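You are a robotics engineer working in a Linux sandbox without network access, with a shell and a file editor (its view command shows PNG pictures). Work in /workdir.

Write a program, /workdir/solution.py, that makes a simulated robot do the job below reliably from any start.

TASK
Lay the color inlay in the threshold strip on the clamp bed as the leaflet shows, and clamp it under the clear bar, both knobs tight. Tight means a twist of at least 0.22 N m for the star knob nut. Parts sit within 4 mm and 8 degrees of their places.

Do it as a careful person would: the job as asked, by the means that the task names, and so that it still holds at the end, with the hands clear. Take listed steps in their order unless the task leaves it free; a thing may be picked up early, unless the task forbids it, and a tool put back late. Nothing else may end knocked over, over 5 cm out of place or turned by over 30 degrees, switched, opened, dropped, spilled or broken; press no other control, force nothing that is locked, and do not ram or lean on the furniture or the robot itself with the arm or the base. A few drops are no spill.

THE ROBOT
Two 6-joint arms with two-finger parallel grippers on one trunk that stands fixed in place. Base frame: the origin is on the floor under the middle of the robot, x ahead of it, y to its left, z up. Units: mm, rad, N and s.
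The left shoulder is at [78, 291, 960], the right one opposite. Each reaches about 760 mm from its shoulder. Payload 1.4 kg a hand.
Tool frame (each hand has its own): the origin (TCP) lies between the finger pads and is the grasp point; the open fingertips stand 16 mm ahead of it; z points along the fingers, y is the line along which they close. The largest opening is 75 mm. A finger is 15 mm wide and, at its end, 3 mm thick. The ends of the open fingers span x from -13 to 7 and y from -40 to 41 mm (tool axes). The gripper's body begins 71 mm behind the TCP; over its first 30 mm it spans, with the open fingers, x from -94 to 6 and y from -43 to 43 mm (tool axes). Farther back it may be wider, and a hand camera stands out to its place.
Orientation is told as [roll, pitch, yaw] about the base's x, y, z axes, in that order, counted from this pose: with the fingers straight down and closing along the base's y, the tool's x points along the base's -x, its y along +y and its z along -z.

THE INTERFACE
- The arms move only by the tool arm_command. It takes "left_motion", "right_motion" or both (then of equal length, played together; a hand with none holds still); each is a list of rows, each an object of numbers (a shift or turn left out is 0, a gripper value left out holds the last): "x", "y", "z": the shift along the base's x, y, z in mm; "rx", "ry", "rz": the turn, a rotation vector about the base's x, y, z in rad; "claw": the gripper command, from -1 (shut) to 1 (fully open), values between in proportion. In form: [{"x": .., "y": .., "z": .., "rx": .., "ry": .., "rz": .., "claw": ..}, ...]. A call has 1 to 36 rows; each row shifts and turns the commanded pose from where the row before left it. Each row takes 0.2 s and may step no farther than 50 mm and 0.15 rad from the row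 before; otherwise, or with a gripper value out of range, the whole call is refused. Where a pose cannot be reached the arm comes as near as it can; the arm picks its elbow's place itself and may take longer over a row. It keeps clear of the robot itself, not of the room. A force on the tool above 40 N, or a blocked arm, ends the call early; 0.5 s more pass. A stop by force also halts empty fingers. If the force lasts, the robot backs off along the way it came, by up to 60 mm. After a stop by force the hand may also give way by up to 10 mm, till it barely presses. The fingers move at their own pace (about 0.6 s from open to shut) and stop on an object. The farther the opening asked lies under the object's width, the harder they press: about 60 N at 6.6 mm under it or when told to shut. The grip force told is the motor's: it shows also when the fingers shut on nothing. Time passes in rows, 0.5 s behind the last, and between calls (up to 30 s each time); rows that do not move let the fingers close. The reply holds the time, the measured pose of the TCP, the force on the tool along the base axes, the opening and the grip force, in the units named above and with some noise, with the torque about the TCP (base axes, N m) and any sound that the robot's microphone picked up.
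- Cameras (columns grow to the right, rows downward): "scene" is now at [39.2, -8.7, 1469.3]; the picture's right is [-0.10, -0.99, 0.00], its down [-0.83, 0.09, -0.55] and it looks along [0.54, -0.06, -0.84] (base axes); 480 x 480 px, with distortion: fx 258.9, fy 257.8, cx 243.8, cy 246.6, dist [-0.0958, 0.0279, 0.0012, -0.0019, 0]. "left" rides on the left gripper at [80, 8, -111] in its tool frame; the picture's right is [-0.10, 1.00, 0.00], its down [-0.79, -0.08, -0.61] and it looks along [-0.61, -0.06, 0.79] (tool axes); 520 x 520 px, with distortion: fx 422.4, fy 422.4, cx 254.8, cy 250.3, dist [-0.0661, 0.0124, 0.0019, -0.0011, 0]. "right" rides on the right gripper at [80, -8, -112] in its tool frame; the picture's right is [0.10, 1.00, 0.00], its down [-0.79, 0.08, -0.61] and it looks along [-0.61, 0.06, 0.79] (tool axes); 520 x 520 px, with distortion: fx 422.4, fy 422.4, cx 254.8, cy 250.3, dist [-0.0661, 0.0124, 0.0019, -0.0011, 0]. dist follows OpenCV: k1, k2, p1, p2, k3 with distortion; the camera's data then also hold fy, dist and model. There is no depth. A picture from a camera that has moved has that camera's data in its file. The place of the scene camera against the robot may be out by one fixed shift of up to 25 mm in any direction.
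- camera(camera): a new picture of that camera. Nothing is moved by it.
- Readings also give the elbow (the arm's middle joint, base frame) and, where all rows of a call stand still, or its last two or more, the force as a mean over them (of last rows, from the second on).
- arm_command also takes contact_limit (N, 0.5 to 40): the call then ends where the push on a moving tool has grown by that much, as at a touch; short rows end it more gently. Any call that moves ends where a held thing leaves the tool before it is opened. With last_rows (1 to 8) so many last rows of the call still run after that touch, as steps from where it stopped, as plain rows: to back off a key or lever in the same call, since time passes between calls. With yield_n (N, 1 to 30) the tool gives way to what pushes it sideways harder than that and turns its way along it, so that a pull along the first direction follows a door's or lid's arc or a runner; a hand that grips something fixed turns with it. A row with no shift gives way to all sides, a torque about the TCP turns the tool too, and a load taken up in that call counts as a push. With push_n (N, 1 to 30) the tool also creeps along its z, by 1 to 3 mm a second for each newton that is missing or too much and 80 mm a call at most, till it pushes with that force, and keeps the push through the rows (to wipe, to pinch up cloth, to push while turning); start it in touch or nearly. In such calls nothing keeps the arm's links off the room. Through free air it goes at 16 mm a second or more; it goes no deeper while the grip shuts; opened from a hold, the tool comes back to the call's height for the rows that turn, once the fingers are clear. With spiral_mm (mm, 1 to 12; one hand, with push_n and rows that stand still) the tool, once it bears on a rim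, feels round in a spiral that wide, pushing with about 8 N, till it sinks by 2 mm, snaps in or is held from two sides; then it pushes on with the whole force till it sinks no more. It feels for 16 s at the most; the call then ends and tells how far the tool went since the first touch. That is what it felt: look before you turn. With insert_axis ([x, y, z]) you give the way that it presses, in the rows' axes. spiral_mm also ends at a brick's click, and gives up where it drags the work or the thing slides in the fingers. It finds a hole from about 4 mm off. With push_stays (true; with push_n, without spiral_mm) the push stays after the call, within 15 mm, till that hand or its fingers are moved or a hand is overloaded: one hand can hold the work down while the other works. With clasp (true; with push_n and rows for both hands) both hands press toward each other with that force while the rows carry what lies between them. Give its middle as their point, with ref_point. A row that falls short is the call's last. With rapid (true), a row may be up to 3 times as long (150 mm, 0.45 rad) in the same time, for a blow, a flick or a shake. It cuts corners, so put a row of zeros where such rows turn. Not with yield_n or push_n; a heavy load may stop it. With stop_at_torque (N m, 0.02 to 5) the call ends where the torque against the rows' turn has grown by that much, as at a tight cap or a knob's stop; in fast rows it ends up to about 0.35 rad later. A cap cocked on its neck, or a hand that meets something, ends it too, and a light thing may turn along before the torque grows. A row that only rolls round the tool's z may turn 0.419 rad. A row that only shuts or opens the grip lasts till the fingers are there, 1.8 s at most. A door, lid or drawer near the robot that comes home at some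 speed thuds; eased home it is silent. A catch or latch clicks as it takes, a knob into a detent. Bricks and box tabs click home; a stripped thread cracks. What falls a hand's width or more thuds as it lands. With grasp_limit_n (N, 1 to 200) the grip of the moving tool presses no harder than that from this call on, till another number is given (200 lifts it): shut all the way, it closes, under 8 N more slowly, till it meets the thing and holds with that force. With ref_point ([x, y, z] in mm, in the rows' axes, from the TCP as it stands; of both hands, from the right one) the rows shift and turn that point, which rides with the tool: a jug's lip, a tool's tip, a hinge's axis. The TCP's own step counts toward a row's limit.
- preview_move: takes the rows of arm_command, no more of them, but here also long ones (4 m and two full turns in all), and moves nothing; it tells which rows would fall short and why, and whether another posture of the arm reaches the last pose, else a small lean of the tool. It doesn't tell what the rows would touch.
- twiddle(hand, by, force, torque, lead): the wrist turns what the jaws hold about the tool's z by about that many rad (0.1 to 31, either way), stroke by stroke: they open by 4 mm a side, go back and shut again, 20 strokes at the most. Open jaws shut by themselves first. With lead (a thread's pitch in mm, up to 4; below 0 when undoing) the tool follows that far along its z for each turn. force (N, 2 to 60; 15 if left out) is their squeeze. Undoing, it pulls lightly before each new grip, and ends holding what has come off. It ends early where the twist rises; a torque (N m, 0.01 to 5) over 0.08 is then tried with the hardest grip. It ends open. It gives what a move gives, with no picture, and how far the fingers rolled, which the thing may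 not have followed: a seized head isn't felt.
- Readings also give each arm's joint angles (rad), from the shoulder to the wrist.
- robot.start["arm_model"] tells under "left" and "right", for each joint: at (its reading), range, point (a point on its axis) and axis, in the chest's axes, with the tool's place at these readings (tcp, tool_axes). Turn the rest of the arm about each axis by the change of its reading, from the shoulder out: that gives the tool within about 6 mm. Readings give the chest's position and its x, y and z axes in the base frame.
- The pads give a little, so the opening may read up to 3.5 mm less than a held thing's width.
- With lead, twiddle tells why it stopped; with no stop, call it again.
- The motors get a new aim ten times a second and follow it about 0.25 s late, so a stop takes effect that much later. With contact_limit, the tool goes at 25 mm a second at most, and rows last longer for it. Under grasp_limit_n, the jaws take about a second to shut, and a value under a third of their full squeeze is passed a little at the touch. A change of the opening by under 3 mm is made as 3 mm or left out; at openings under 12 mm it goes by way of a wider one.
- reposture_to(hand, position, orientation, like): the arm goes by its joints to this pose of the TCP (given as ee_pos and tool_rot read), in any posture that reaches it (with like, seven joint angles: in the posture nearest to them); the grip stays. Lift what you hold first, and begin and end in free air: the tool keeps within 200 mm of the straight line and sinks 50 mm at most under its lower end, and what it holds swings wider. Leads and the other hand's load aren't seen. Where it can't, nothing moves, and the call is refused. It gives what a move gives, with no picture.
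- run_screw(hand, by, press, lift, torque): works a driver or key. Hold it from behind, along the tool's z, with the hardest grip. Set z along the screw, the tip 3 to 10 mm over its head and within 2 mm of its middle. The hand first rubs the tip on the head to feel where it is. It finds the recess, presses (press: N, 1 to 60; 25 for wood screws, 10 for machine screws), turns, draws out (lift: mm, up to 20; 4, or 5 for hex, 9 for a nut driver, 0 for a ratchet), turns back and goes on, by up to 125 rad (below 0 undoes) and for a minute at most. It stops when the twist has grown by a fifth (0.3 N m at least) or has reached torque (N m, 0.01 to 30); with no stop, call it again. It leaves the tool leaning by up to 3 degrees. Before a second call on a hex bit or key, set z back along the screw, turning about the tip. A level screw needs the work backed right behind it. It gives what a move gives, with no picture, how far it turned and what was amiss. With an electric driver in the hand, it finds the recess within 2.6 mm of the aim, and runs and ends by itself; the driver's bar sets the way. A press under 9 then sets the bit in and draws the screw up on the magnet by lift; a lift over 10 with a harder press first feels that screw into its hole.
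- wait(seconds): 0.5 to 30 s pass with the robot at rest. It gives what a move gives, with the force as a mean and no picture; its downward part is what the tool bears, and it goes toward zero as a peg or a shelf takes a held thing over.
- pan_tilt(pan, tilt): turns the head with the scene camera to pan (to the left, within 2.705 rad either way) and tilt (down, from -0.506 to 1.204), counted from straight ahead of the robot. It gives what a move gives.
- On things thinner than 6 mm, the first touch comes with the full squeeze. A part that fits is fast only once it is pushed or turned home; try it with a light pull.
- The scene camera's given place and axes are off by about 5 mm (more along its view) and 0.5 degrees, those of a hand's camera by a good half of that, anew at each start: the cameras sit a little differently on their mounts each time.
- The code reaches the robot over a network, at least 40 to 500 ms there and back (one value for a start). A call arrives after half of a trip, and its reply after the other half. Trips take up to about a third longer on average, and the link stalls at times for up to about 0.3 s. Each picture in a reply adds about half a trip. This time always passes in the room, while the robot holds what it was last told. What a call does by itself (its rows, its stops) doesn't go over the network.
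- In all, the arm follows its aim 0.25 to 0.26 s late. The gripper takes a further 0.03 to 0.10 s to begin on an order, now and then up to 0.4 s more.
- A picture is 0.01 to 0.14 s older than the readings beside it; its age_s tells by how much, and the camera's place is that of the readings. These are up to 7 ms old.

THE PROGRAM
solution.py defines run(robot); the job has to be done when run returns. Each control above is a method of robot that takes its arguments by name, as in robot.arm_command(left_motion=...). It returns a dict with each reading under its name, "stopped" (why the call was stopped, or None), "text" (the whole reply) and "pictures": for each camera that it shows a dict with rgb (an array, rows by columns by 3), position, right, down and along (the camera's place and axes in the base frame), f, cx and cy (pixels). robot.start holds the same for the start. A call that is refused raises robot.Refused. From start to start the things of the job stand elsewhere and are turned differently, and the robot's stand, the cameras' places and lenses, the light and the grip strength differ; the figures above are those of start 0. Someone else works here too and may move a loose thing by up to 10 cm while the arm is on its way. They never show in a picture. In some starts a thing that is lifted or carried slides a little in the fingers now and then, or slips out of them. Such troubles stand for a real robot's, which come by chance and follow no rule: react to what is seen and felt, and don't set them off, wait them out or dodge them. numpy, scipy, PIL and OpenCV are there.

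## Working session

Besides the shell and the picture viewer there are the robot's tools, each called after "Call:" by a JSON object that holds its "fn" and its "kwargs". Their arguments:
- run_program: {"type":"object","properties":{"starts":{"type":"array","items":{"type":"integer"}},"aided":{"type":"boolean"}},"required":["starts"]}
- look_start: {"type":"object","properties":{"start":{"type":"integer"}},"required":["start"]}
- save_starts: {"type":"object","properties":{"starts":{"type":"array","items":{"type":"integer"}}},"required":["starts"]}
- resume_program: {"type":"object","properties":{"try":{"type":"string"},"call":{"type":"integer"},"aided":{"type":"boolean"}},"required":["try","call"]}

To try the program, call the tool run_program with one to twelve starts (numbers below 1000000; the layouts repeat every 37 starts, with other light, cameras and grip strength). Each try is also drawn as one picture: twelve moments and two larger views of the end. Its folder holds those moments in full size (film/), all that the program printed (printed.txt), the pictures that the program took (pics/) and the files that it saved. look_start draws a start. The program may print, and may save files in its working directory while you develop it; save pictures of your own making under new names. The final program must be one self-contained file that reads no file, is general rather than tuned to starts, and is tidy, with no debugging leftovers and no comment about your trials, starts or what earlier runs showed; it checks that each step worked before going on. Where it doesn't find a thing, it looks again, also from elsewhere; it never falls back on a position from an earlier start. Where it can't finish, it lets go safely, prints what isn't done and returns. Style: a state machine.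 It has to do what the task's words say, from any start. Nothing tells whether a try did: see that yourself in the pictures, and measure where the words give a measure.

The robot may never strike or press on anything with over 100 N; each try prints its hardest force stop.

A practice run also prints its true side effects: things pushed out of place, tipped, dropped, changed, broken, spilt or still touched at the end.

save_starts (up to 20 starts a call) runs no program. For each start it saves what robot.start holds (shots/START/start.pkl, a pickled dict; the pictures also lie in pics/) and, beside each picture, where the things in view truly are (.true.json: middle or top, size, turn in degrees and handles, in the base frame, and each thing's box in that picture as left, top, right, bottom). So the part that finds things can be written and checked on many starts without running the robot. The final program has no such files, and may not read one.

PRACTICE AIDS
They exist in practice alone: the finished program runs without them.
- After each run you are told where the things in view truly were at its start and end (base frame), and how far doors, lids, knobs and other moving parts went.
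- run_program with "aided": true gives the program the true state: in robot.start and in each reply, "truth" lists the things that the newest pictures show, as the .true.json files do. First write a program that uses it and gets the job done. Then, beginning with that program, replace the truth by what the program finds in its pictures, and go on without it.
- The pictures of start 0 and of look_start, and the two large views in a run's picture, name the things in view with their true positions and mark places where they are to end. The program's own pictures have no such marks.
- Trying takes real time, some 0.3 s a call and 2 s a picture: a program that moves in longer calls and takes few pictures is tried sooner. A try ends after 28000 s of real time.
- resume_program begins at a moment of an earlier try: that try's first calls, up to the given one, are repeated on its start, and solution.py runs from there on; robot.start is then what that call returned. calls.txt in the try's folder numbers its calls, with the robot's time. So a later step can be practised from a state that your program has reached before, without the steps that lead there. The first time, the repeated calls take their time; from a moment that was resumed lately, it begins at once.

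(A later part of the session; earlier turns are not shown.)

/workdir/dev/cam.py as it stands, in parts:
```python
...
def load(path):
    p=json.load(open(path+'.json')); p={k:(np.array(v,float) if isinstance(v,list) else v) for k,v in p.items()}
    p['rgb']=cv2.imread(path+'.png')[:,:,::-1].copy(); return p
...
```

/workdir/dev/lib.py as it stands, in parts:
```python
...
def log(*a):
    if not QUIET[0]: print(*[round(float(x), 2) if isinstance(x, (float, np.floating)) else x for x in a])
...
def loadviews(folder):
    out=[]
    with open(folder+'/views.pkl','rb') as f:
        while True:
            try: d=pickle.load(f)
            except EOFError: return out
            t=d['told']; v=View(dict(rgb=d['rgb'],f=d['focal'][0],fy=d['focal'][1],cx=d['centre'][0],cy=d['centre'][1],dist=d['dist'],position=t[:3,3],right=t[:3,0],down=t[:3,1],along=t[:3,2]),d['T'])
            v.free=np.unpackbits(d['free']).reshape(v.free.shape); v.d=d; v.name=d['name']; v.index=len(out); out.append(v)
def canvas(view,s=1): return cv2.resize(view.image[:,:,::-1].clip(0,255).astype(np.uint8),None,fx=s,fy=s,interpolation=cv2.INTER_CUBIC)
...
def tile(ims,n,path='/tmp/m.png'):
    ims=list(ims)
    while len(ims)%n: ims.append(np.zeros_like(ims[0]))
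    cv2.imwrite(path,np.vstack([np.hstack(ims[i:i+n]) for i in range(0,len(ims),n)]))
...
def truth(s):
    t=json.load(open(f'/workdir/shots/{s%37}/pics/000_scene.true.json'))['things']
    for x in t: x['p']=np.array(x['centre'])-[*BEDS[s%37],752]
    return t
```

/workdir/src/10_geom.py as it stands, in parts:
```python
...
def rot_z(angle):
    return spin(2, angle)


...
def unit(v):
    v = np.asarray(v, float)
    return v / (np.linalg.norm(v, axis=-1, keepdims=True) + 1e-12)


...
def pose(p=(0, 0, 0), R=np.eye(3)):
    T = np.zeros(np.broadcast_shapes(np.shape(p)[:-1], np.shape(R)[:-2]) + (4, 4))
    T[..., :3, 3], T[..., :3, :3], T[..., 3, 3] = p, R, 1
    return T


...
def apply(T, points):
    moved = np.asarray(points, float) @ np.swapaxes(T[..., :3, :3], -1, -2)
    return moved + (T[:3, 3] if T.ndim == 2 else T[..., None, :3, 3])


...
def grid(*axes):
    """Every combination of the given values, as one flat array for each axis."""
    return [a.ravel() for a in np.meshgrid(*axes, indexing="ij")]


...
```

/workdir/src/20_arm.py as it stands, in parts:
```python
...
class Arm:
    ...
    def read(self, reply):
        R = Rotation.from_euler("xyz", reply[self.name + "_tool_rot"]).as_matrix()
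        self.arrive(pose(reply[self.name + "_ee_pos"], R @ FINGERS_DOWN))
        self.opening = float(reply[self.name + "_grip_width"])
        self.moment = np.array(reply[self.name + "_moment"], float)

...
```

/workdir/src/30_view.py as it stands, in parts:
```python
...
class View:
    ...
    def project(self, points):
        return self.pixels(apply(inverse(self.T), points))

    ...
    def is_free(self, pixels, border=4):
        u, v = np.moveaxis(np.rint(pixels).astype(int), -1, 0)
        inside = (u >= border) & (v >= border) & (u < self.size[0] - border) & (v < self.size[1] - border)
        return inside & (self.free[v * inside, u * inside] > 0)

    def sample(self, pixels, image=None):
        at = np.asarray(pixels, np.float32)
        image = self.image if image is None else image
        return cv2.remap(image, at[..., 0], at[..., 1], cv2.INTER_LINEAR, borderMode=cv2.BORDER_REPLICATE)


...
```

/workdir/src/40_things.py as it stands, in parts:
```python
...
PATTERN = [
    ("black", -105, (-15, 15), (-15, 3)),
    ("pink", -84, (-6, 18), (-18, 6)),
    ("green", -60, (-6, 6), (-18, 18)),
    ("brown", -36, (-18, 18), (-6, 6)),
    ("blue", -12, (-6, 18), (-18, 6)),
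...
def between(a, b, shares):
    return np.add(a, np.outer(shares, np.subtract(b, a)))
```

```bash
cd /workdir && cat src/60_bench.py && cat dev/build.sh dev/debug.py dev/lib.py dev/t_survey.py dev/sheet.py
```

```text
# ----------------------------------------------------------------- the bench

PARKED = np.array([-0.85, 0.08, 1.65, 1.35, math.pi / 2, -0.5])
SIGHT_LINE = unit([0.0, -0.28, 1.0])
TABLE_TOP = Solid(box(3000, 3000, -100, TABLE), 1e3)
LEAFLET = Solid([(x, y, z) for x, z in ((205, TABLE), (275, 280), (500, 280), (500, TABLE)) for y in (-330, 330)], 1e3)
STUD_ROOM = [Solid(np.add(box(12, 12, 0, STUD_TOP), (0, y, 0)), 1e3) for y in (STUD_PLACE, -STUD_PLACE)]
FIXED = [(solid, np.eye(4)) for solid in (TABLE_TOP, LEAFLET, BOARD, BED, *STUD_ROOM)]


def finger_points(opening):
    points = []
    for z in (FINGER_LENGTH, 12, 6, 0, -7, -15, -25, -36, -54):
        far = np.interp(z, (-54, -36, 12.4, FINGER_LENGTH), (-68, -51, -7.5, -6.5))
        thick = np.interp(z, (-54, -12, 13, FINGER_LENGTH), (25, 7.6, 3.3, 2.6))
        points += [(x, y, z) for x in np.linspace(far, 6, int((6 - far) / 9) + 2) for y in (0, thick)]
    return np.vstack(both_fingers(points, opening))


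def hand_points(arm, opening):
    """Points on the hand's surface, in the tool frame."""
    body = np.stack(grid(np.linspace(-94, 6, 10), np.linspace(-43, 43, 9), [-71]), axis=1)
    wrist = np.stack(grid([-96, -44, 8], [-48, 0, 48], [-101, -150, -200]), axis=1)
    camera = apply(arm.mount, np.stack(grid([-22, 0, 22], [-22, 0, 22], [4, -40]), axis=1))
    return np.vstack([finger_points(opening), body, wrist, camera])


def clearance(poses, points, obstacles):
    """For each pose of a cloud of points, its least distance from the obstacles."""
    cloud = apply(poses.reshape(-1, 4, 4), points)
    low, high = cloud.min(axis=(0, 1)) - 60, cloud.max(axis=(0, 1)) + 60
    least = np.full(len(cloud), 60.0)
    for solid, T in obstacles:
        corners = apply(T, solid.corners)
        if np.all(corners.max(axis=0) > low) and np.all(corners.min(axis=0) < high):
            planes = solid.planes @ inverse(T)
            gaps = (cloud @ planes[:, :3].T + planes[:, 3]).max(axis=2) - solid.fillet
            least = np.minimum(least, gaps.min(axis=1))
    return least.reshape(poses.shape[:-2])


def redness(colour):
    return np.log((colour[..., 0] + 4) / (colour[..., 1] + 4))


def warmth(colour):
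    return np.log((colour[..., 0] + 4) / (colour[..., 2] + 4))


class Bench:
    """The board with its bed and loose things, as far as they are known, and the arms over it."""

    def __init__(self, robot):
        self.robot = robot
        self.arms = [Arm(robot, "left"), Arm(robot, "right")]
        self.things = []
        self.bed_redness = {}

    def bodies(self, without=()):
        return [(solid, thing.T) for thing in self.things for solid in thing.kind.solids
                if thing.T is not None and thing not in without]

    def obstacles(self, without=()):
        return FIXED + self.bodies(without)

    def unhidden(self, solid, T, eye, others, creases=False, margin=1.5):
        """The solid's outline at T as seen from eye (its own frame), less what the others cover."""
        points, tangents, out, crease = edge_points(solid, eye, creases)
        keep = np.ones(len(points), bool)
        for other, place in others:
            if other is not solid or place is not T:
                M = inverse(place) @ T
                seen, start = apply(M, points), apply(M, eye)
                keep &= ~other.hides(start, seen + (margin + 2) * unit(start - seen), margin)
        return points[keep], tangents[keep], out[keep], crease[keep]

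    def fixture_outline(self, camera):
        least_red, origin = self.bed_redness[camera], np.eye(4)

        def bed(inside, outside):
            red = redness(inside)
            return logistic(15 * (red - least_red)) * logistic(20 * (red - redness(outside) - 0.12))

        def board(inside, outside):
            return logistic(25 * (warmth(inside) - warmth(outside) - 0.12)) * logistic(15 * (least_red - redness(inside)))

        def outline(view, eye, reach):
            covers = [(solid, origin) for solid in (BED, *STUDS)] + self.bodies()
            yield *self.unhidden(BED, origin, eye, covers)[:3], bed
            yield *self.unhidden(BOARD, origin, eye, covers, margin=3)[:3], board
            if reach < 5 and np.linalg.norm(eye) < 450:
                for solid in PINS + STUDS:
                    yield *self.unhidden(solid, origin, eye, covers[1:])[:3], None

        return outline

    def search_bed(self, view, camera, T, doubt):
        """Finds the bed from afar as the red patch of the right shape."""
        red = redness(cv2.blur(view.image, (3, 3))) * (view.image[..., 0] > 60)
        found = []
        for least_red in (0.22, 0.28, 0.34, 0.40, 0.46, 0.52):
            for blob in blobs(view, red > least_red, 600)[:3]:
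                start = T
                if camera == "scene":
                    start = pose(view.on_level([blob.middle], BOARD_HEIGHT)[0], T[:3, :3])
                rough, cost = blob.fit(BED.corners * 1.01, start, doubt)
                if cost < 60:
                    self.bed_redness[camera] = float(np.median(red[blob.mask > 0])) - 0.13
                    fit = fit_edges([view], rough, self.fixture_outline(camera), doubt, (6, 4, 2, 2), start)
                    found.append((fit.count, self.bed_redness[camera], fit))
        if not found or max(f[0] for f in found) < 80:
            return None
        _, self.bed_redness[camera], fit = max(found, key=lambda f: f[0])
        return fit

    def find_bed(self):
        """Places the robot against the bench with the head's camera."""
        for head in (None, (0.0, 0.95), (0.35, 0.9), (-0.35, 0.9), (0.0, 0.7)):
            if head:
                self.robot.pan_tilt(pan=head[0], tilt=head[1])
            view = View(self.robot.camera(camera="scene")["pictures"]["scene"])
            record(view, "scene")  #dbg
            fit = self.search_bed(view, "scene", np.eye(4), spread(40, 40, 15, 0.012, 0.012, 0.15))
            if fit and fit.share > 0.65:
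                log("bed", fit.T[:3, 3], np.degrees(heading(fit.T)), fit.share, fit.count, self.bed_redness)  #dbg
                place = pose([*fit.T[:2, 3], (fit.T[2, 3] + BOARD_HEIGHT) / 2], rot_z(heading(fit.T)))
                for arm in self.arms:
                    arm.model = Calibration(arm.side, inverse(place))
                return
        raise Setback("the clamp bed is not in sight")

    def look(self, arm):
        """A picture from the hand, its place pinned down by the bed and board where they show."""
        view = View(self.robot.camera(camera=arm.name)["pictures"][arm.name])
        arm.arrive(view.told @ inverse(arm.told_mount))
        arm.model.last_miss = np.eye(4)
        hide_fingers(view, arm)
        view.T = arm.tool @ arm.mount
        self.carry(arm)
        to_origin = np.eye(6)
        to_origin[:3, 3:] = np.cross(np.eye(3), arm.tool[:3, 3])
        doubt = 2 * to_origin @ arm.model.doubt(arm.q) @ to_origin.T
        if arm.name in self.bed_redness:
            fit = self.follow_bed(view, arm.name, doubt)
        else:
            fit = self.search_bed(view, arm.name, np.eye(4), doubt)
        view.pinned = fit is not None and fit.count >= 25 and fit.share > 0.55
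        before = arm.tool  #dbg
        if view.pinned:
            view.T = inverse(fit.T) @ view.T
            arm.model.learn(arm.q, view.T @ inverse(arm.mount), to_origin.T @ fit.information @ to_origin)
            self.carry(arm)
        log("look", len(VIEWS), arm.name, fit and (round(fit.share, 2), fit.count), "at", arm.tool[:3, 3], "moved", show(offset(arm.tool, before)))  #dbg
        record(view, arm.name, arm)  #dbg
        return view

    def follow_bed(self, view, camera, doubt):
        """Finds the bed and the board near where the arm's model puts them."""
        point = view.on_level([(view.size[0] / 2, 150)], 0)[0]
        J = np.c_[np.eye(3), -np.cross(np.eye(3), point)]
        pixels = math.sqrt(np.trace(J @ doubt @ J.T)) * view.focal[0] / np.linalg.norm(point - view.T[:3, 3])
        fits = []
        for widen in (1, 2.5):
            reaches = narrowing(min(50, widen * max(10, 2 * pixels)))
            fits.append(fit_edges([view], np.eye(4), self.fixture_outline(camera), doubt * widen ** 2, reaches))
            if fits[0].share > 0.85:
                break
        return fits[-1] if fits[-1].share > fits[0].share + 0.04 else fits[0]

    @staticmethod
    def carry(arm):
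        if arm.held:
            arm.held.T = arm.tool @ arm.in_hand

    def moving_points(self, arm, opening=None):
        points = hand_points(arm, arm.opening if opening is None else opening)
        if arm.held:
            points = np.vstack([points, apply(arm.in_hand, arm.held.kind.surface)])
        return points

    def travel(self, arm, T, opening=None, step=42.0):
        """Goes to T through free air, by the joints, lifting the shoulder as far as things require."""
        start, (end, reachable) = backward(arm.side, arm.aim)[0], arm.model.joints(T)
        if not reachable:
            raise Setback(f"the {arm.name} arm does not reach there")
        points, obstacles = self.moving_points(arm), self.obstacles([arm.held])

        def joints(shares, lift):
            q = between(start, end, logistic(9 * (shares - 0.5)) * 1.0225 - 0.01125 if lift else shares)
            q[:, 1] -= lift * np.sin(math.pi * shares) ** 0.7
            return q

        shares, ways = np.linspace(0, 1, 25), []
        for lift in (0, 0.06, 0.12, 0.2, 0.3, 0.45):
            room = clearance(arm.model.tool(joints(shares, lift)), points, obstacles)
            wanted = np.minimum(22, np.minimum(room[0] + 90 * shares, room[-1] + 90 * (1 - shares)) - 4)
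            ways.append((min(0, (room - wanted).min()), -lift))
            if ways[-1][0] == 0:
                break
        lift = -max(ways)[1]
        arm.sweep(lambda shares: forward(arm.side, joints(np.clip(shares, 0, 1), lift)), step, rest=2, opening=opening)
        self.carry(arm)

    def park(self, arm):
        if abs(arm.q - PARKED).max() > 0.1:
            self.travel(arm, arm.model.tool(PARKED))

    def use(self, arm):
        """Clears the bench of the other arm."""
        self.park(self.other(arm))

    def other(self, arm):
        return self.arms[arm is self.arms[0]]

    def vantage(self, arm, point, away, yaw=None, slant=0.0, obstacles=()):
        """A pose from which the hand's camera has the point in clear sight, or None."""
        yaws, leans, ranges = grid(degrees(-180, 170, 10), degrees(-45, 30, 7.5), away * np.array([1, 1.2, 1.45]))
        R = attitude(yaws, leans)
        sight = R @ arm.mount[:3, :3] @ SIGHT_LINE
        poses = pose(point - ranges[:, None] * sight - R @ arm.mount[:3, 3], R)
        q, reachable = arm.model.joints(poses)
        cost = 2 * abs(np.arccos(-sight[:, 2]) - slant) + 3 * (ranges / away - 1)
        cost += 0.25 * np.linalg.norm(q - arm.q, axis=1) if yaw is None else abs(wrap(yaws - yaw))
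        points, obstacles = self.moving_points(arm), self.obstacles([arm.held]) + list(obstacles)
        for k in np.argsort(cost + 1e3 * ~reachable)[:min(80, reachable.sum())]:
            if clearance(poses[k], points, obstacles) > 25:
                return poses[k]
        return None

    def look_at(self, arm, point, away, yaw=None, slant=0.0):
        T = self.vantage(arm, np.array(point, float), away, yaw, slant)
        if T is None:
            return None
        self.use(arm)
        self.travel(arm, T)
        return self.look(arm)
#!/bin/bash
# usage: build.sh final | build.sh [extra files]
cd /workdir
if [ "$1" = final ]; then cat src/*.py | grep -v '#dbg$' > solution.py; else cat src/*.py dev/debug.py "$@" > solution.py; fi
python3 -c "compile(open('solution.py').read(),'s','exec')" && wc -l solution.py


import pickle, time as _time
VIEWS = []
_LOG = []
np.set_printoptions(precision=1, suppress=True, linewidth=200)
def log(*a):
    if not _LOG: _LOG.append(open("dbg.txt", "w"))
    print(*[round(float(x), 2) if isinstance(x, (float, np.floating)) else x for x in a], file=_LOG[0], flush=True)
def show(x):
    return np.r_[x[:3], np.degrees(x[3:])]
def record(view, name, arm=None):
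    d = dict(name=name, rgb=view.image.astype(np.uint8), T=view.T.copy(), told=view.told, focal=view.focal, centre=view.centre, dist=view.dist, free=np.packbits(view.free))
    if arm is not None:
        d.update(tool=arm.tool, mount=arm.mount, opening=arm.opening, q=arm.q, base=arm.model.base, pinned=view.pinned)
    view.index = len(VIEWS)
    VIEWS.append(None)
    with open("views.pkl", "ab") as f: pickle.dump(d, f)
import glob,pickle,json,sys,time
for _f in sorted(glob.glob('/workdir/src/*.py')): exec(compile(open(_f).read(),_f,'exec'))
np.set_printoptions(precision=1,suppress=True,linewidth=170)
VIEWS=[]; QUIET=[False]
def log(*a):
    if not QUIET[0]: print(*[round(float(x), 2) if isinstance(x, (float, np.floating)) else x for x in a])
def show(x): return np.r_[x[:3], np.degrees(x[3:])]
def record(*a): pass
def loadpic(path):
    p=json.load(open(path+'.json')); p['rgb']=cv2.imread(path+'.png')[:,:,::-1].copy(); return p
def loadviews(folder):
    out=[]
    with open(folder+'/views.pkl','rb') as f:
        while True:
            try: d=pickle.load(f)
            except EOFError: return out
            t=d['told']; v=View(dict(rgb=d['rgb'],f=d['focal'][0],fy=d['focal'][1],cx=d['centre'][0],cy=d['centre'][1],dist=d['dist'],position=t[:3,3],right=t[:3,0],down=t[:3,1],along=t[:3,2]),d['T'])
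            v.free=np.unpackbits(d['free']).reshape(v.free.shape); v.d=d; v.name=d['name']; v.index=len(out); out.append(v)
def canvas(view,s=1): return cv2.resize(view.image[:,:,::-1].clip(0,255).astype(np.uint8),None,fx=s,fy=s,interpolation=cv2.INTER_CUBIC)
def dots(im,px,s=1,col=(0,255,0),r=0):
    for u,v in px:
        if abs(u)<2000 and abs(v)<2000: cv2.circle(im,(int(round((u+.5)*s-.5)),int(round((v+.5)*s-.5))),r,col,-1)
def draw(im,v,solid,T,s=1,col=(0,255,0),creases=False):
    dots(im,v.project(apply(T,edge_points(solid,apply(inverse(T),v.T[:3,3]),creases)[0])),s,col)
def tile(ims,n,path='/tmp/m.png'):
    ims=list(ims)
    while len(ims)%n: ims.append(np.zeros_like(ims[0]))
    cv2.imwrite(path,np.vstack([np.hstack(ims[i:i+n]) for i in range(0,len(ims),n)]))
BEDS={0:(567,-70),1:(517,-20),2:(517,30),3:(517,-20),4:(417,-70),5:(517,80),6:(567,30),7:(567,-20),8:(467,-20),9:(567,-20),10:(567,-20),11:(517,80),12:(567,-70),13:(467,-120),14:(467,-20),15:(517,30),16:(567,-70),17:(517,30),18:(467,80),19:(517,-70)}
def truth(s):
    t=json.load(open(f'/workdir/shots/{s%37}/pics/000_scene.true.json'))['things']
    for x in t: x['p']=np.array(x['centre'])-[*BEDS[s%37],752]
    return t
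def run(robot):
    b = Bench(robot)
    for arm in b.arms:
        arm.mount, share = find_mount(arm, robot.start["pictures"][arm.name])
        q0 = arm.q
        arm.sweep(lambda s: forward(arm.side, between(q0, PARKED, s)))
    b.find_bed()
    for arm in b.arms:
        s = arm.side
        for point, away, yaw, slant in [((0, -20*s, 10), 430, 0, 0.3), ((0, -100*s, 10), 260, -1.2*s, 0.2), ((0, -100*s, 10), 250, 1.6*s, 0.5),
                ((-130, -40*s, 0), 380, 0, 0), ((130, -70*s, 0), 380, 0, 0.3), ((0, -60*s, 10), 230, 0, 0.6),
                ((-120, -320*s, 0), 380, 0, 0), ((70, -320*s, 0), 380, 0, 0.1)]:
            if b.look_at(arm, point, away, yaw, slant) is None: log("no vantage", point)
        log(np.degrees(arm.model.x[:12]), arm.model.x[12:15])
    print("ok")
exec(open('/workdir/dev/lib.py').read())
V=loadviews(sys.argv[1]); idx=eval(sys.argv[2]) if len(sys.argv)>2 else range(len(V)); ims=[]
for i in idx:
    v=V[i]; im=canvas(v)
    if v.name!='scene':
        if len(sys.argv)<4:
            for s in [BED,BOARD,*STUDS]: draw(im,v,s,np.eye(4))
        im=im[:380][::-1,::-1].copy()
    else: im=cv2.copyMakeBorder(im[50:430],0,0,20,20,0)
    cv2.putText(im,f'{i} {v.name}',(5,370),0,.6,(255,0,0),2); ims.append(im)
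tile(ims,3)
```

View /workdir/start0/pics/000_scene.png

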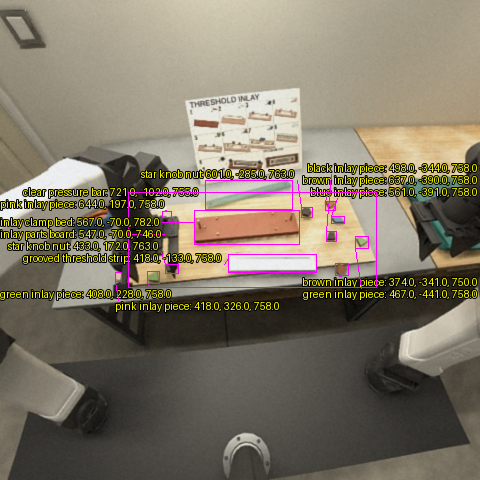

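```bash
cd /workdir && python3 - <<'E'
exec(open('dev/lib.py').read())
t=json.load(open('shots/0/pics/000_scene.true.json'))
print(t.keys())
for x in t['things']: print({k:v for k,v in x.items() if k!='box'})
E
python3 dev/sheet.py runs/009_start0 "[1,2,3,4,5,6,7,8,12,13,15,16]" plain
```

```text
dict_keys(['time_s', 'things'])
{'name': 'grooved threshold strip', 'centre': [418.0, -133.0, 758.0], 'size': [264.0, 56.0, 13.0], 'yaw': 84.0, 'tilt': 0, 'foot_top_z': [752.0, 765.0]}
{'name': 'blue inlay piece', 'centre': [563.0, 237.0, 758.0], 'size': [36.0, 30.0, 13.0], 'yaw': 37.0, 'tilt': 0, 'foot_top_z': [752.0, 765.0]}
{'name': 'blue inlay piece', 'centre': [561.0, -391.0, 758.0], 'size': [36.0, 30.0, 13.0], 'yaw': -163.0, 'tilt': 0, 'foot_top_z': [752.0, 765.0]}
{'name': 'brown inlay piece', 'centre': [637.0, -390.0, 758.0], 'size': [36.0, 30.0, 13.0], 'yaw': -166.0, 'tilt': 0, 'foot_top_z': [752.0, 765.0]}
{'name': 'brown inlay piece', 'centre': [374.0, -341.0, 750.0], 'size': [36.0, 30.0, 13.0], 'yaw': 48.0, 'tilt': 28, 'foot_top_z': [734.0, 767.0]}
{'name': 'green inlay piece', 'centre': [467.0, -441.0, 758.0], 'size': [36.0, 30.0, 13.0], 'yaw': 116.0, 'tilt': 0, 'foot_top_z': [752.0, 765.0]}
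{'name': 'green inlay piece', 'centre': [408.0, 228.0, 758.0], 'size': [36.0, 30.0, 13.0], 'yaw': -170.0, 'tilt': 0, 'foot_top_z': [752.0, 765.0]}
{'name': 'pink inlay piece', 'centre': [644.0, 197.0, 758.0], 'size': [36.0, 30.0, 13.0], 'yaw': -41.0, 'tilt': 0, 'foot_top_z': [752.0, 765.0]}
{'name': 'pink inlay piece', 'centre': [418.0, 326.0, 758.0], 'size': [36.0, 30.0, 13.0], 'yaw': 1.0, 'tilt': 0, 'foot_top_z': [752.0, 765.0]}
{'name': 'black inlay piece', 'centre': [481.0, 302.0, 758.0], 'size': [30.0, 30.0, 13.0], 'yaw': -128.0, 'tilt': 0, 'foot_top_z': [752.0, 765.0]}
{'name': 'black inlay piece', 'centre': [498.0, -344.0, 758.0], 'size': [30.0, 30.0, 13.0], 'yaw': -97.0, 'tilt': 0, 'foot_top_z': [752.0, 765.0]}
{'name': 'clear pressure bar', 'centre': [721.0, -102.0, 755.0], 'size': [336.0, 34.0, 12.0], 'yaw': 106.0, 'tilt': 8, 'foot_top_z': [740.0, 771.0]}
{'name': 'star knob nut', 'centre': [433.0, 172.0, 763.0], 'size': [39.0, 35.0, 23.0], 'yaw': -160.0, 'tilt': 0, 'foot_top_z': [752.0, 775.0]}
{'name': 'star knob nut', 'centre': [601.0, -285.0, 763.0], 'size': [39.0, 35.0, 23.0], 'yaw': -172.0, 'tilt': 0, 'foot_top_z': [752.0, 775.0]}
{'name': 'inlay parts board', 'centre': [547.0, -70.0, 746.0], 'size': [800.0, 310.0, 12.0], 'yaw': -90.0, 'tilt': 0, 'foot_top_z': [740.0, 752.0]}
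{'name': 'inlay clamp bed', 'centre': [567.0, -70.0, 782.0], 'size': [344.0, 96.0, 61.0], 'yaw': -90.0, 'tilt': 0, 'foot_top_z': [752.0, 813.0]}
```

View /tmp/m.png

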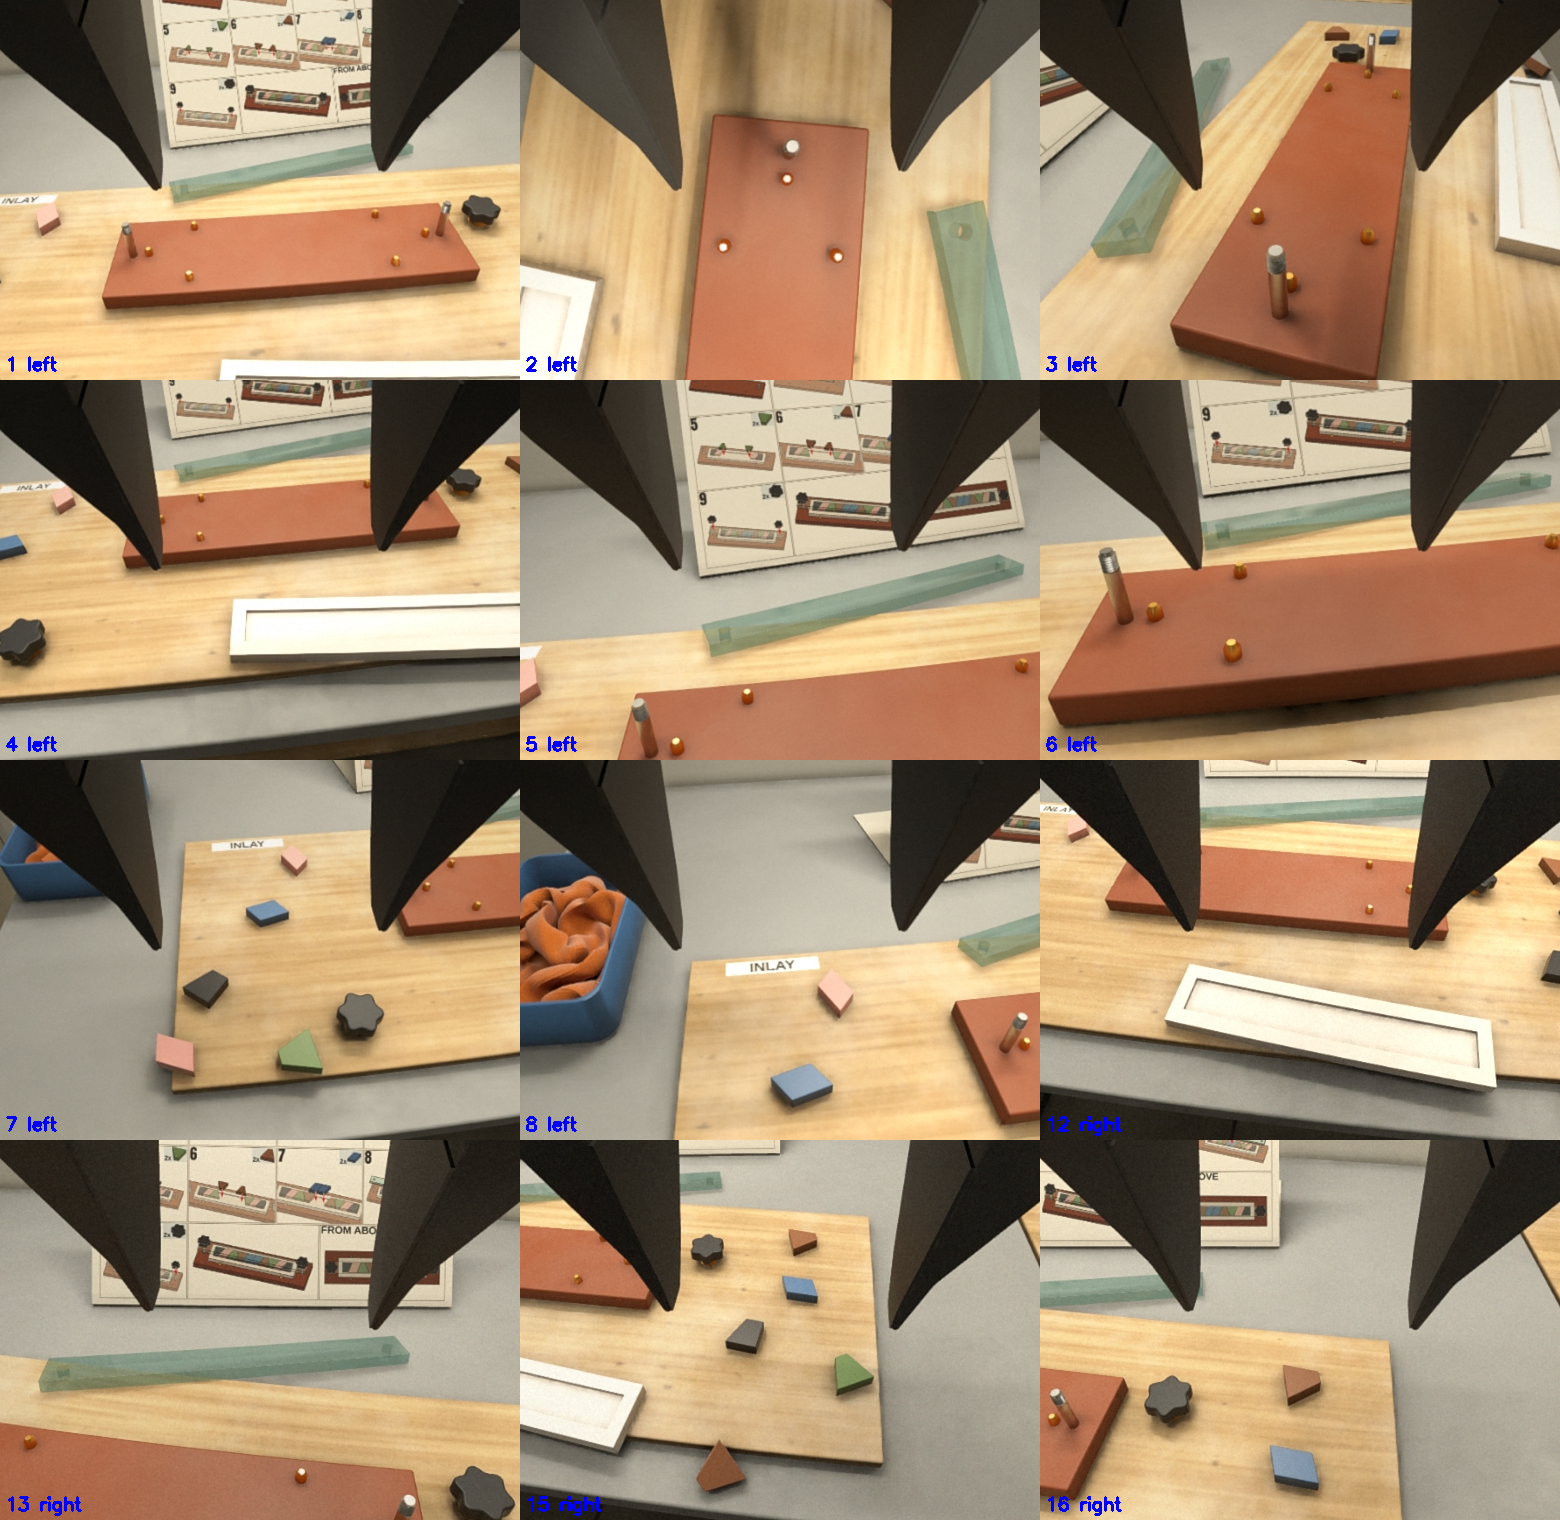

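```bash
cd /workdir && ls runs/004_start4/pics | grep png | head -40; python3 - <<'E'
exec(open('dev/lib.py').read())
ims=[]
for s in (0,2,5,7,14,17,18):
    V=loadviews(f'runs/009_start{s}')
    for t in truth(s):
        if 'knob' in t['name']:
            best=None
            for v in V[1:]:
                px=v.project(t['p'][None]+np.array([[0,0,0],[25,0,0],[-25,0,0],[0,25,0],[0,-25,0]]))
                d=np.linalg.norm(v.T[:3,3]-t['p'])
                if v.is_free(px).all() and (best is None or d<best[0]): best=(d,v,px[0])
            if best:
                d,v,px=best; r=int(422*30/d)
                c=cv2.getRectSubPix(canvas(v),(2*r,2*r),tuple(map(float,px)))[::-1,::-1]
                c=cv2.resize((255*(c/255.)**0.6).astype(np.uint8),(300,300),interpolation=cv2.INTER_CUBIC)
                cv2.putText(c,f"{s} d{int(d)} y{t['yaw']} t{t['tilt']}",(3,15),0,.5,(255,0,0),1); ims.append(c)
tile(ims,5)
E
```

```text
000_left.png
000_right.png
000_scene.png
002_right.png
004_right.png
007_right.png
009_right.png
011_right.png
013_right.png
016_right.png
018_right.png
020_right.png
024_right.png
026_right.png
028_right.png
032_right.png
034_right.png
037_right.png
040_right.png
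042_right.png
```

View /tmp/m.png

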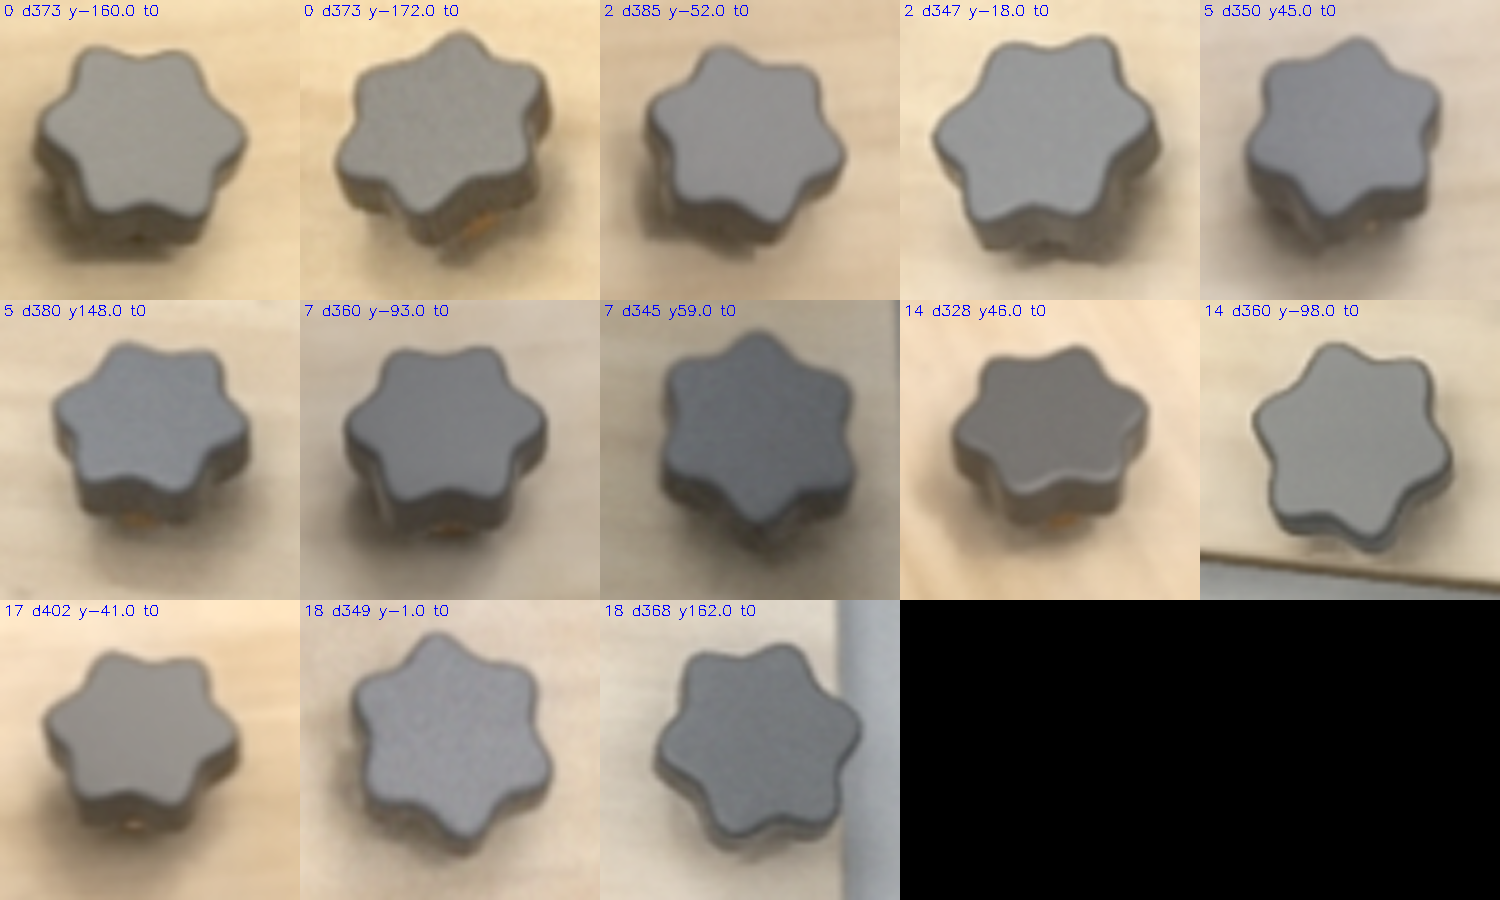

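```bash
cd /workdir && cat > dev/col2.py <<'E'
exec(open('/workdir/dev/lib.py').read())
def hues(c):
    L=np.log(c+4); return np.stack([L[...,0]-L[...,1],L[...,2]-L[...,1],L[...,1]],-1)
COL={'wood':(0,0,-0.45,0.2),'shade':(0.04,-0.12,-1.6,-0.3),'table':(-.15,.23,-.4,.04),'white':(-.13,.22,.13,.6),'barwood':(-.13,.03,-.4,0),'bartable':(-.29,.21,-.5,0),
 'black':(-.12,.2,-2.5,-.55),'pink':(.12,.19,-.5,.15),'green':(-.29,-.14,-1.2,.05),'brown':(.22,0,-1.4,-.3),'blue':(-.36,.45,-1.3,-.1),'orange':(.55,-.4,-1,0)}
SH={'wood':(200,220,240),'shade':(100,140,160),'table':(150,150,150),'white':(255,255,255),'barwood':(200,200,0),'bartable':(255,255,0),'black':(0,0,0),'pink':(255,0,255),'green':(0,200,0),'brown':(0,0,160),'blue':(255,0,0),'orange':(0,128,255)}
P=np.stack(grid(np.linspace(-170,130,31),np.linspace(-395,395,80),[0]),1); P=P[(abs(P[:,0])>65)|(abs(P[:,1])>190)]
ims=[]
for s,i in eval(sys.argv[1]):
    v=loadviews(f'runs/009_start{s}')[i]
    px=v.project(P); px=px[v.is_free(px)]
    H=hues(cv2.GaussianBlur(v.image,(0,0),0.8)); ref=np.median(v.sample(px[None],H)[0],0); H=H-ref
    C=np.array(list(COL.values()),np.float32)
    cost=(H[...,0,None]-C[:,0])**2+(H[...,1,None]-C[:,1])**2+0.3*(H[...,2,None]-np.clip(H[...,2,None],C[:,2],C[:,3]))**2
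    lab=cost.argmin(-1); im=np.array(list(SH.values()),np.uint8)[lab]; im[v.free==0]=60
    ims+= [canvas(v)[:380][::-1,::-1],im[:380][::-1,::-1]]
tile(ims,4)
E
python3 dev/col2.py "[(0,7),(0,15),(7,7),(7,13),(14,15),(14,5),(18,4),(9,15)]"
```

```text
(no output)
```

View /tmp/m.png

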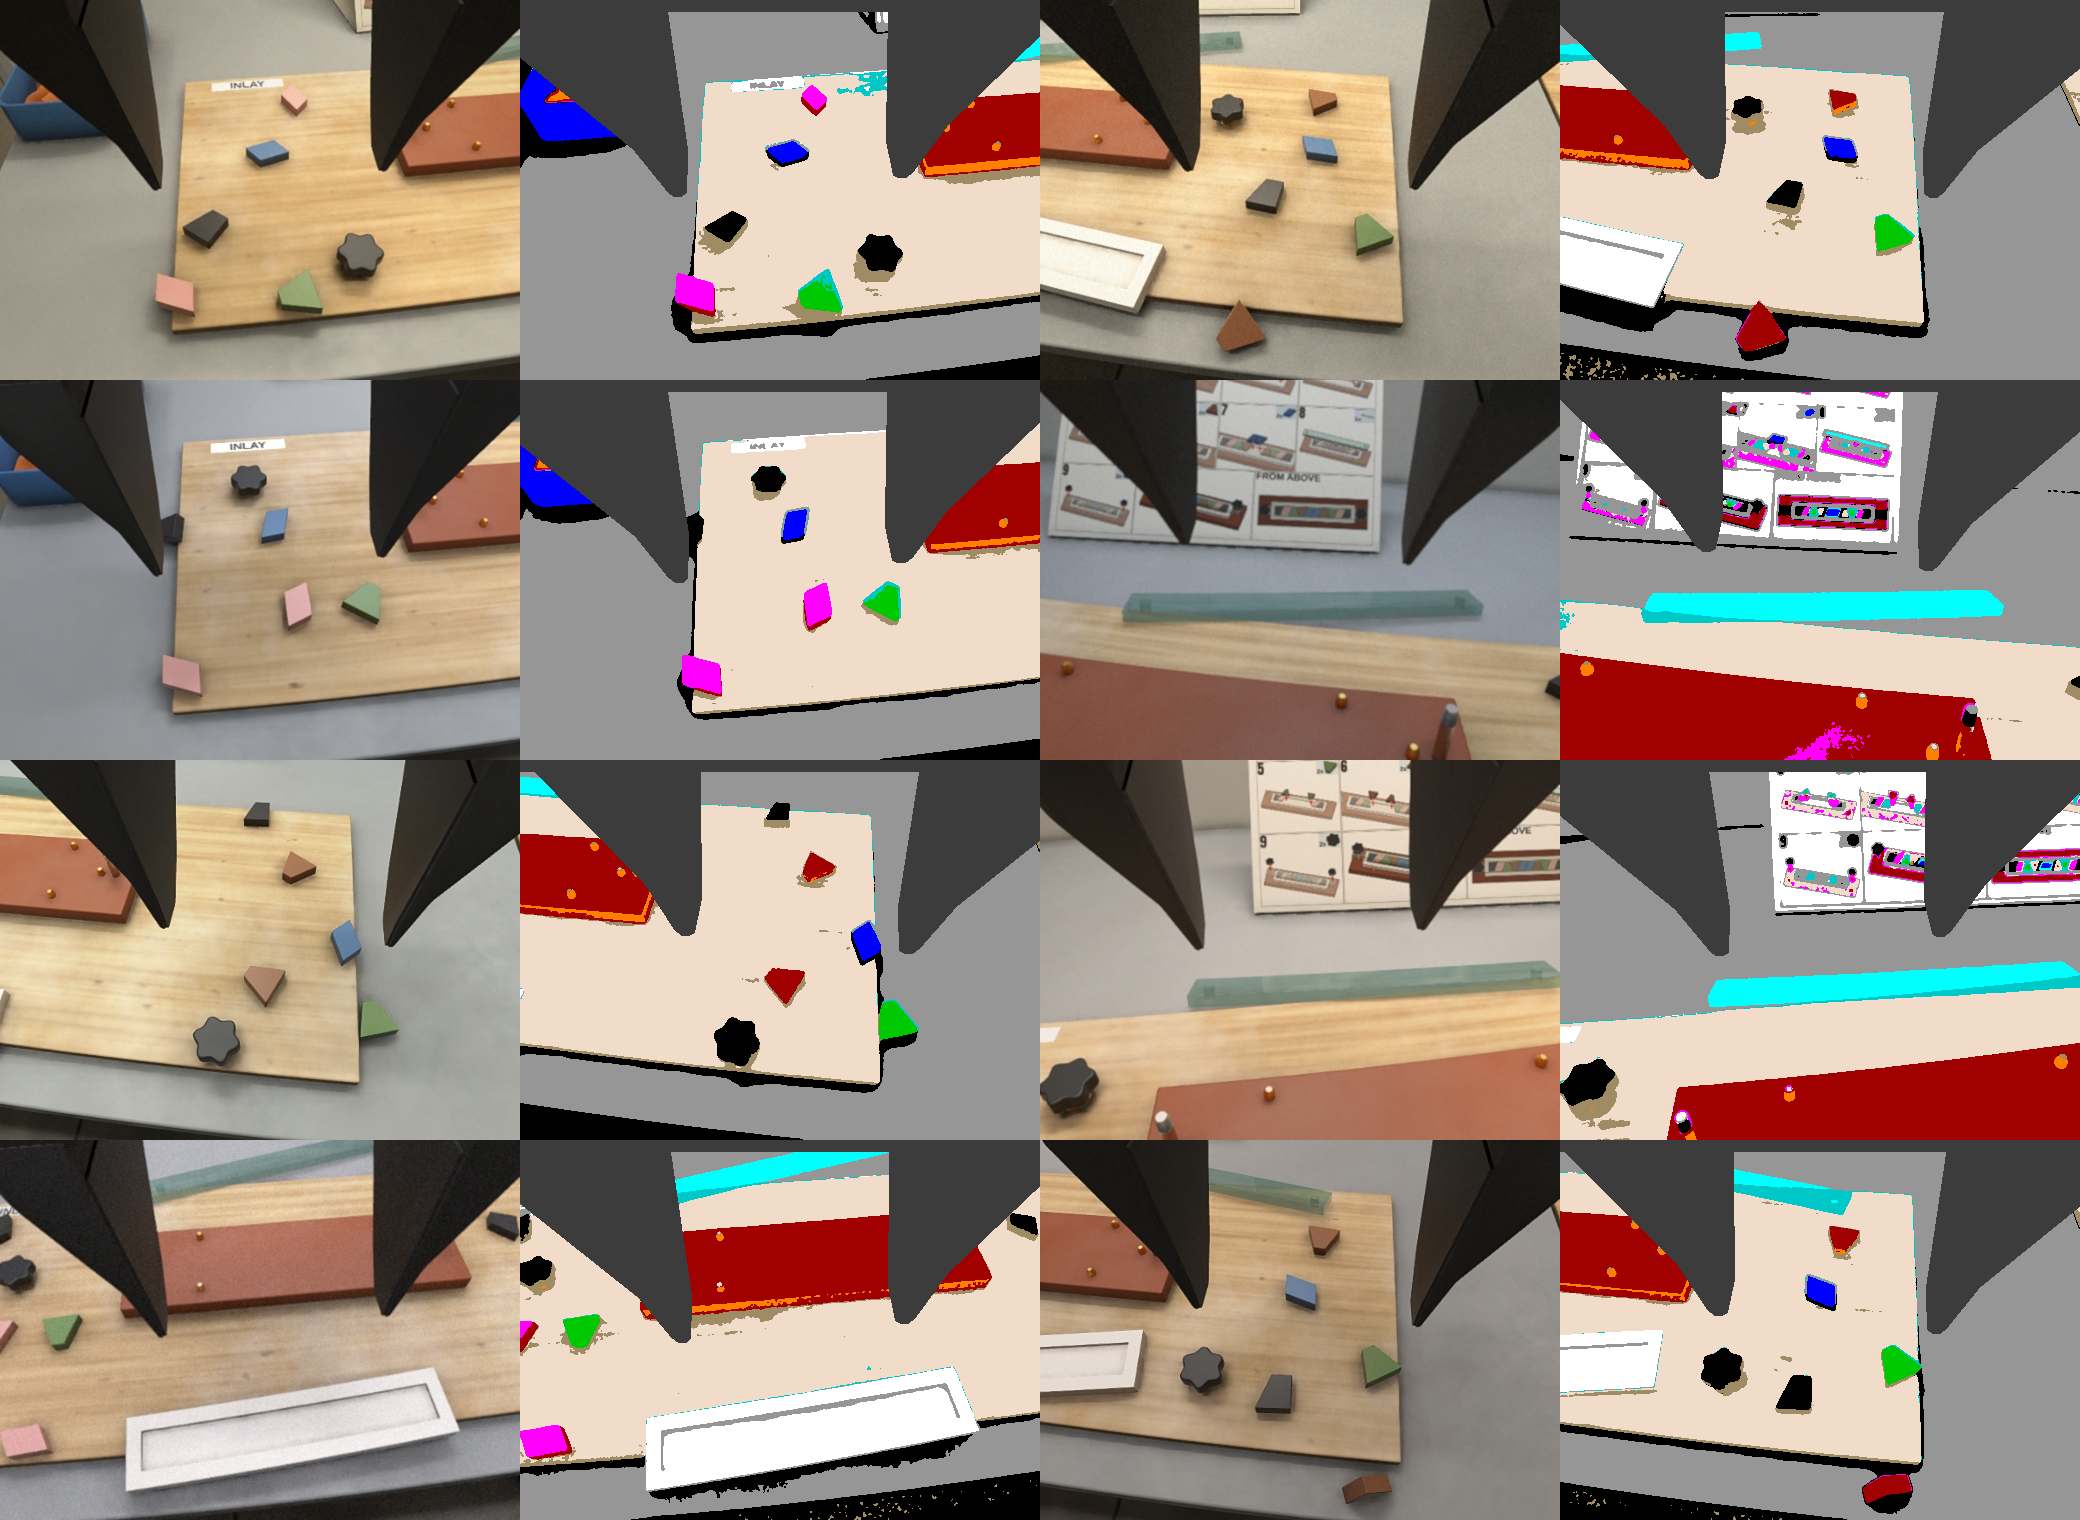

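```bash
cd /workdir && cat > dev/col3.py <<'E'
exec(open('/workdir/dev/lib.py').read())
np.set_printoptions(precision=2)
def hues(c):
    L=np.log(c+4); return np.stack([L[...,0]-L[...,1],L[...,2]-L[...,1],L[...,1]],-1)
P=np.stack(grid(np.linspace(-170,130,31),np.linspace(-395,395,80),[0]),1); P=P[(abs(P[:,0])>65)|(abs(P[:,1])>190)]
OUT={n:np.array([(f[0],15),(f[1],15),(r[1],-15),(r[0],-15)],float) for n,_,f,r in PATTERN}
S=collections.defaultdict(list); conv=collections.defaultdict(list)
for s in (0,2,5,6,7,9,12,14,17,18):
  for v in loadviews(f'runs/009_start{s}')[1:]:
    px=v.project(P); px=px[v.is_free(px)]
    if len(px)<100: continue
    H=hues(cv2.GaussianBlur(v.image,(0,0),0.8)); ref=np.median(v.sample(px[None],H)[0],0); H=H-ref
    for t in truth(s):
        n=t['name'].split()[0]
        if n not in OUT or t['tilt']: continue
        if not v.is_free(v.project(t['p']+np.array([[0,0,0],[25,0,0],[-25,0,0],[0,25,0],[0,-25,0]]))).all(): continue
        best=None
        top=np.median(v.sample(v.project(t['p']+np.array([[0,0,6],[2,0,6],[0,2,6]]))[None],H)[0],0)
        for ht in (0,180):
            T=pose(t['p']-[0,0,6],rot_z(np.radians(t['yaw']+ht)))
            e=np.linalg.norm(v.sample(v.project(apply(T,np.c_[OUT[n]*.8,[12.5]*4]))[None],H)[0]-top,axis=1).sum()
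            if best is None or e<best[0]: best=(e,ht,T)
        conv[n].append(best[1]); T=best[2]; S[n,'top'].append(top)
        for i in range(4):
            a,b=OUT[n][i],OUT[n][(i+1)%4]; nrm=T[:3,:3]@unit([-(b-a)[1],(b-a)[0],0]); m=apply(T,np.c_[between(a,b,[.3,.5,.7]),[6.5]*3])
            if nrm@unit(v.T[:3,3]-m[1])>0.45: S[n,'side'].append(np.median(v.sample(v.project(m)[None],H)[0],0))
for k in sorted(S): print(k,len(S[k]),np.percentile(S[k],[3,25,50,75,97],axis=0).T.round(2).tolist())
print({k:collections.Counter(v) for k,v in conv.items()})
E
python3 dev/col3.py
```

```text
('black', 'side') 25 [[-0.0, 0.02, 0.05, 0.07, 0.12], [-0.1, -0.07, -0.02, 0.01, 0.06], [-1.85, -1.72, -1.66, -1.63, -1.45]]
('black', 'top') 32 [[-0.13, -0.12, -0.11, -0.1, -0.05], [0.18, 0.2, 0.22, 0.23, 0.26], [-1.0, -0.95, -0.86, -0.62, -0.46]]
('blue', 'side') 26 [[-0.34, -0.27, -0.23, -0.21, -0.17], [0.28, 0.34, 0.36, 0.42, 0.46], [-1.45, -1.26, -1.17, -1.05, -0.8]]
('blue', 'top') 36 [[-0.41, -0.39, -0.37, -0.33, -0.28], [0.38, 0.45, 0.47, 0.48, 0.51], [-0.46, -0.34, -0.24, -0.21, -0.16]]
('brown', 'side') 20 [[0.26, 0.32, 0.33, 0.36, 0.37], [-0.36, -0.3, -0.26, -0.21, -0.1], [-1.54, -1.48, -1.39, -1.28, -1.01]]
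('brown', 'top') 31 [[0.11, 0.15, 0.21, 0.23, 0.25], [-0.09, -0.05, -0.03, 0.04, 0.1], [-0.68, -0.49, -0.45, -0.38, -0.28]]
('green', 'side') 30 [[-0.27, -0.21, -0.18, -0.16, -0.08], [-0.38, -0.32, -0.3, -0.28, -0.07], [-1.14, -1.03, -0.92, -0.84, -0.42]]
('green', 'top') 39 [[-0.34, -0.32, -0.3, -0.27, -0.22], [-0.19, -0.17, -0.13, -0.09, 0.0], [-0.28, -0.15, -0.12, -0.08, 0.0]]
('pink', 'side') 23 [[0.03, 0.25, 0.28, 0.31, 0.35], [0.0, 0.03, 0.07, 0.11, 0.17], [-1.12, -0.98, -0.88, -0.68, -0.33]]
('pink', 'top') 31 [[-0.01, 0.05, 0.1, 0.13, 0.15], [0.16, 0.18, 0.19, 0.21, 0.22], [-0.18, -0.03, -0.01, 0.03, 0.08]]
{'pink': Counter({0: 25, 180: 6}), 'blue': Counter({0: 32, 180: 4}), 'brown': Counter({180: 28, 0: 3}), 'green': Counter({180: 37, 0: 2}), 'black': Counter({180: 31, 0: 1})}
```

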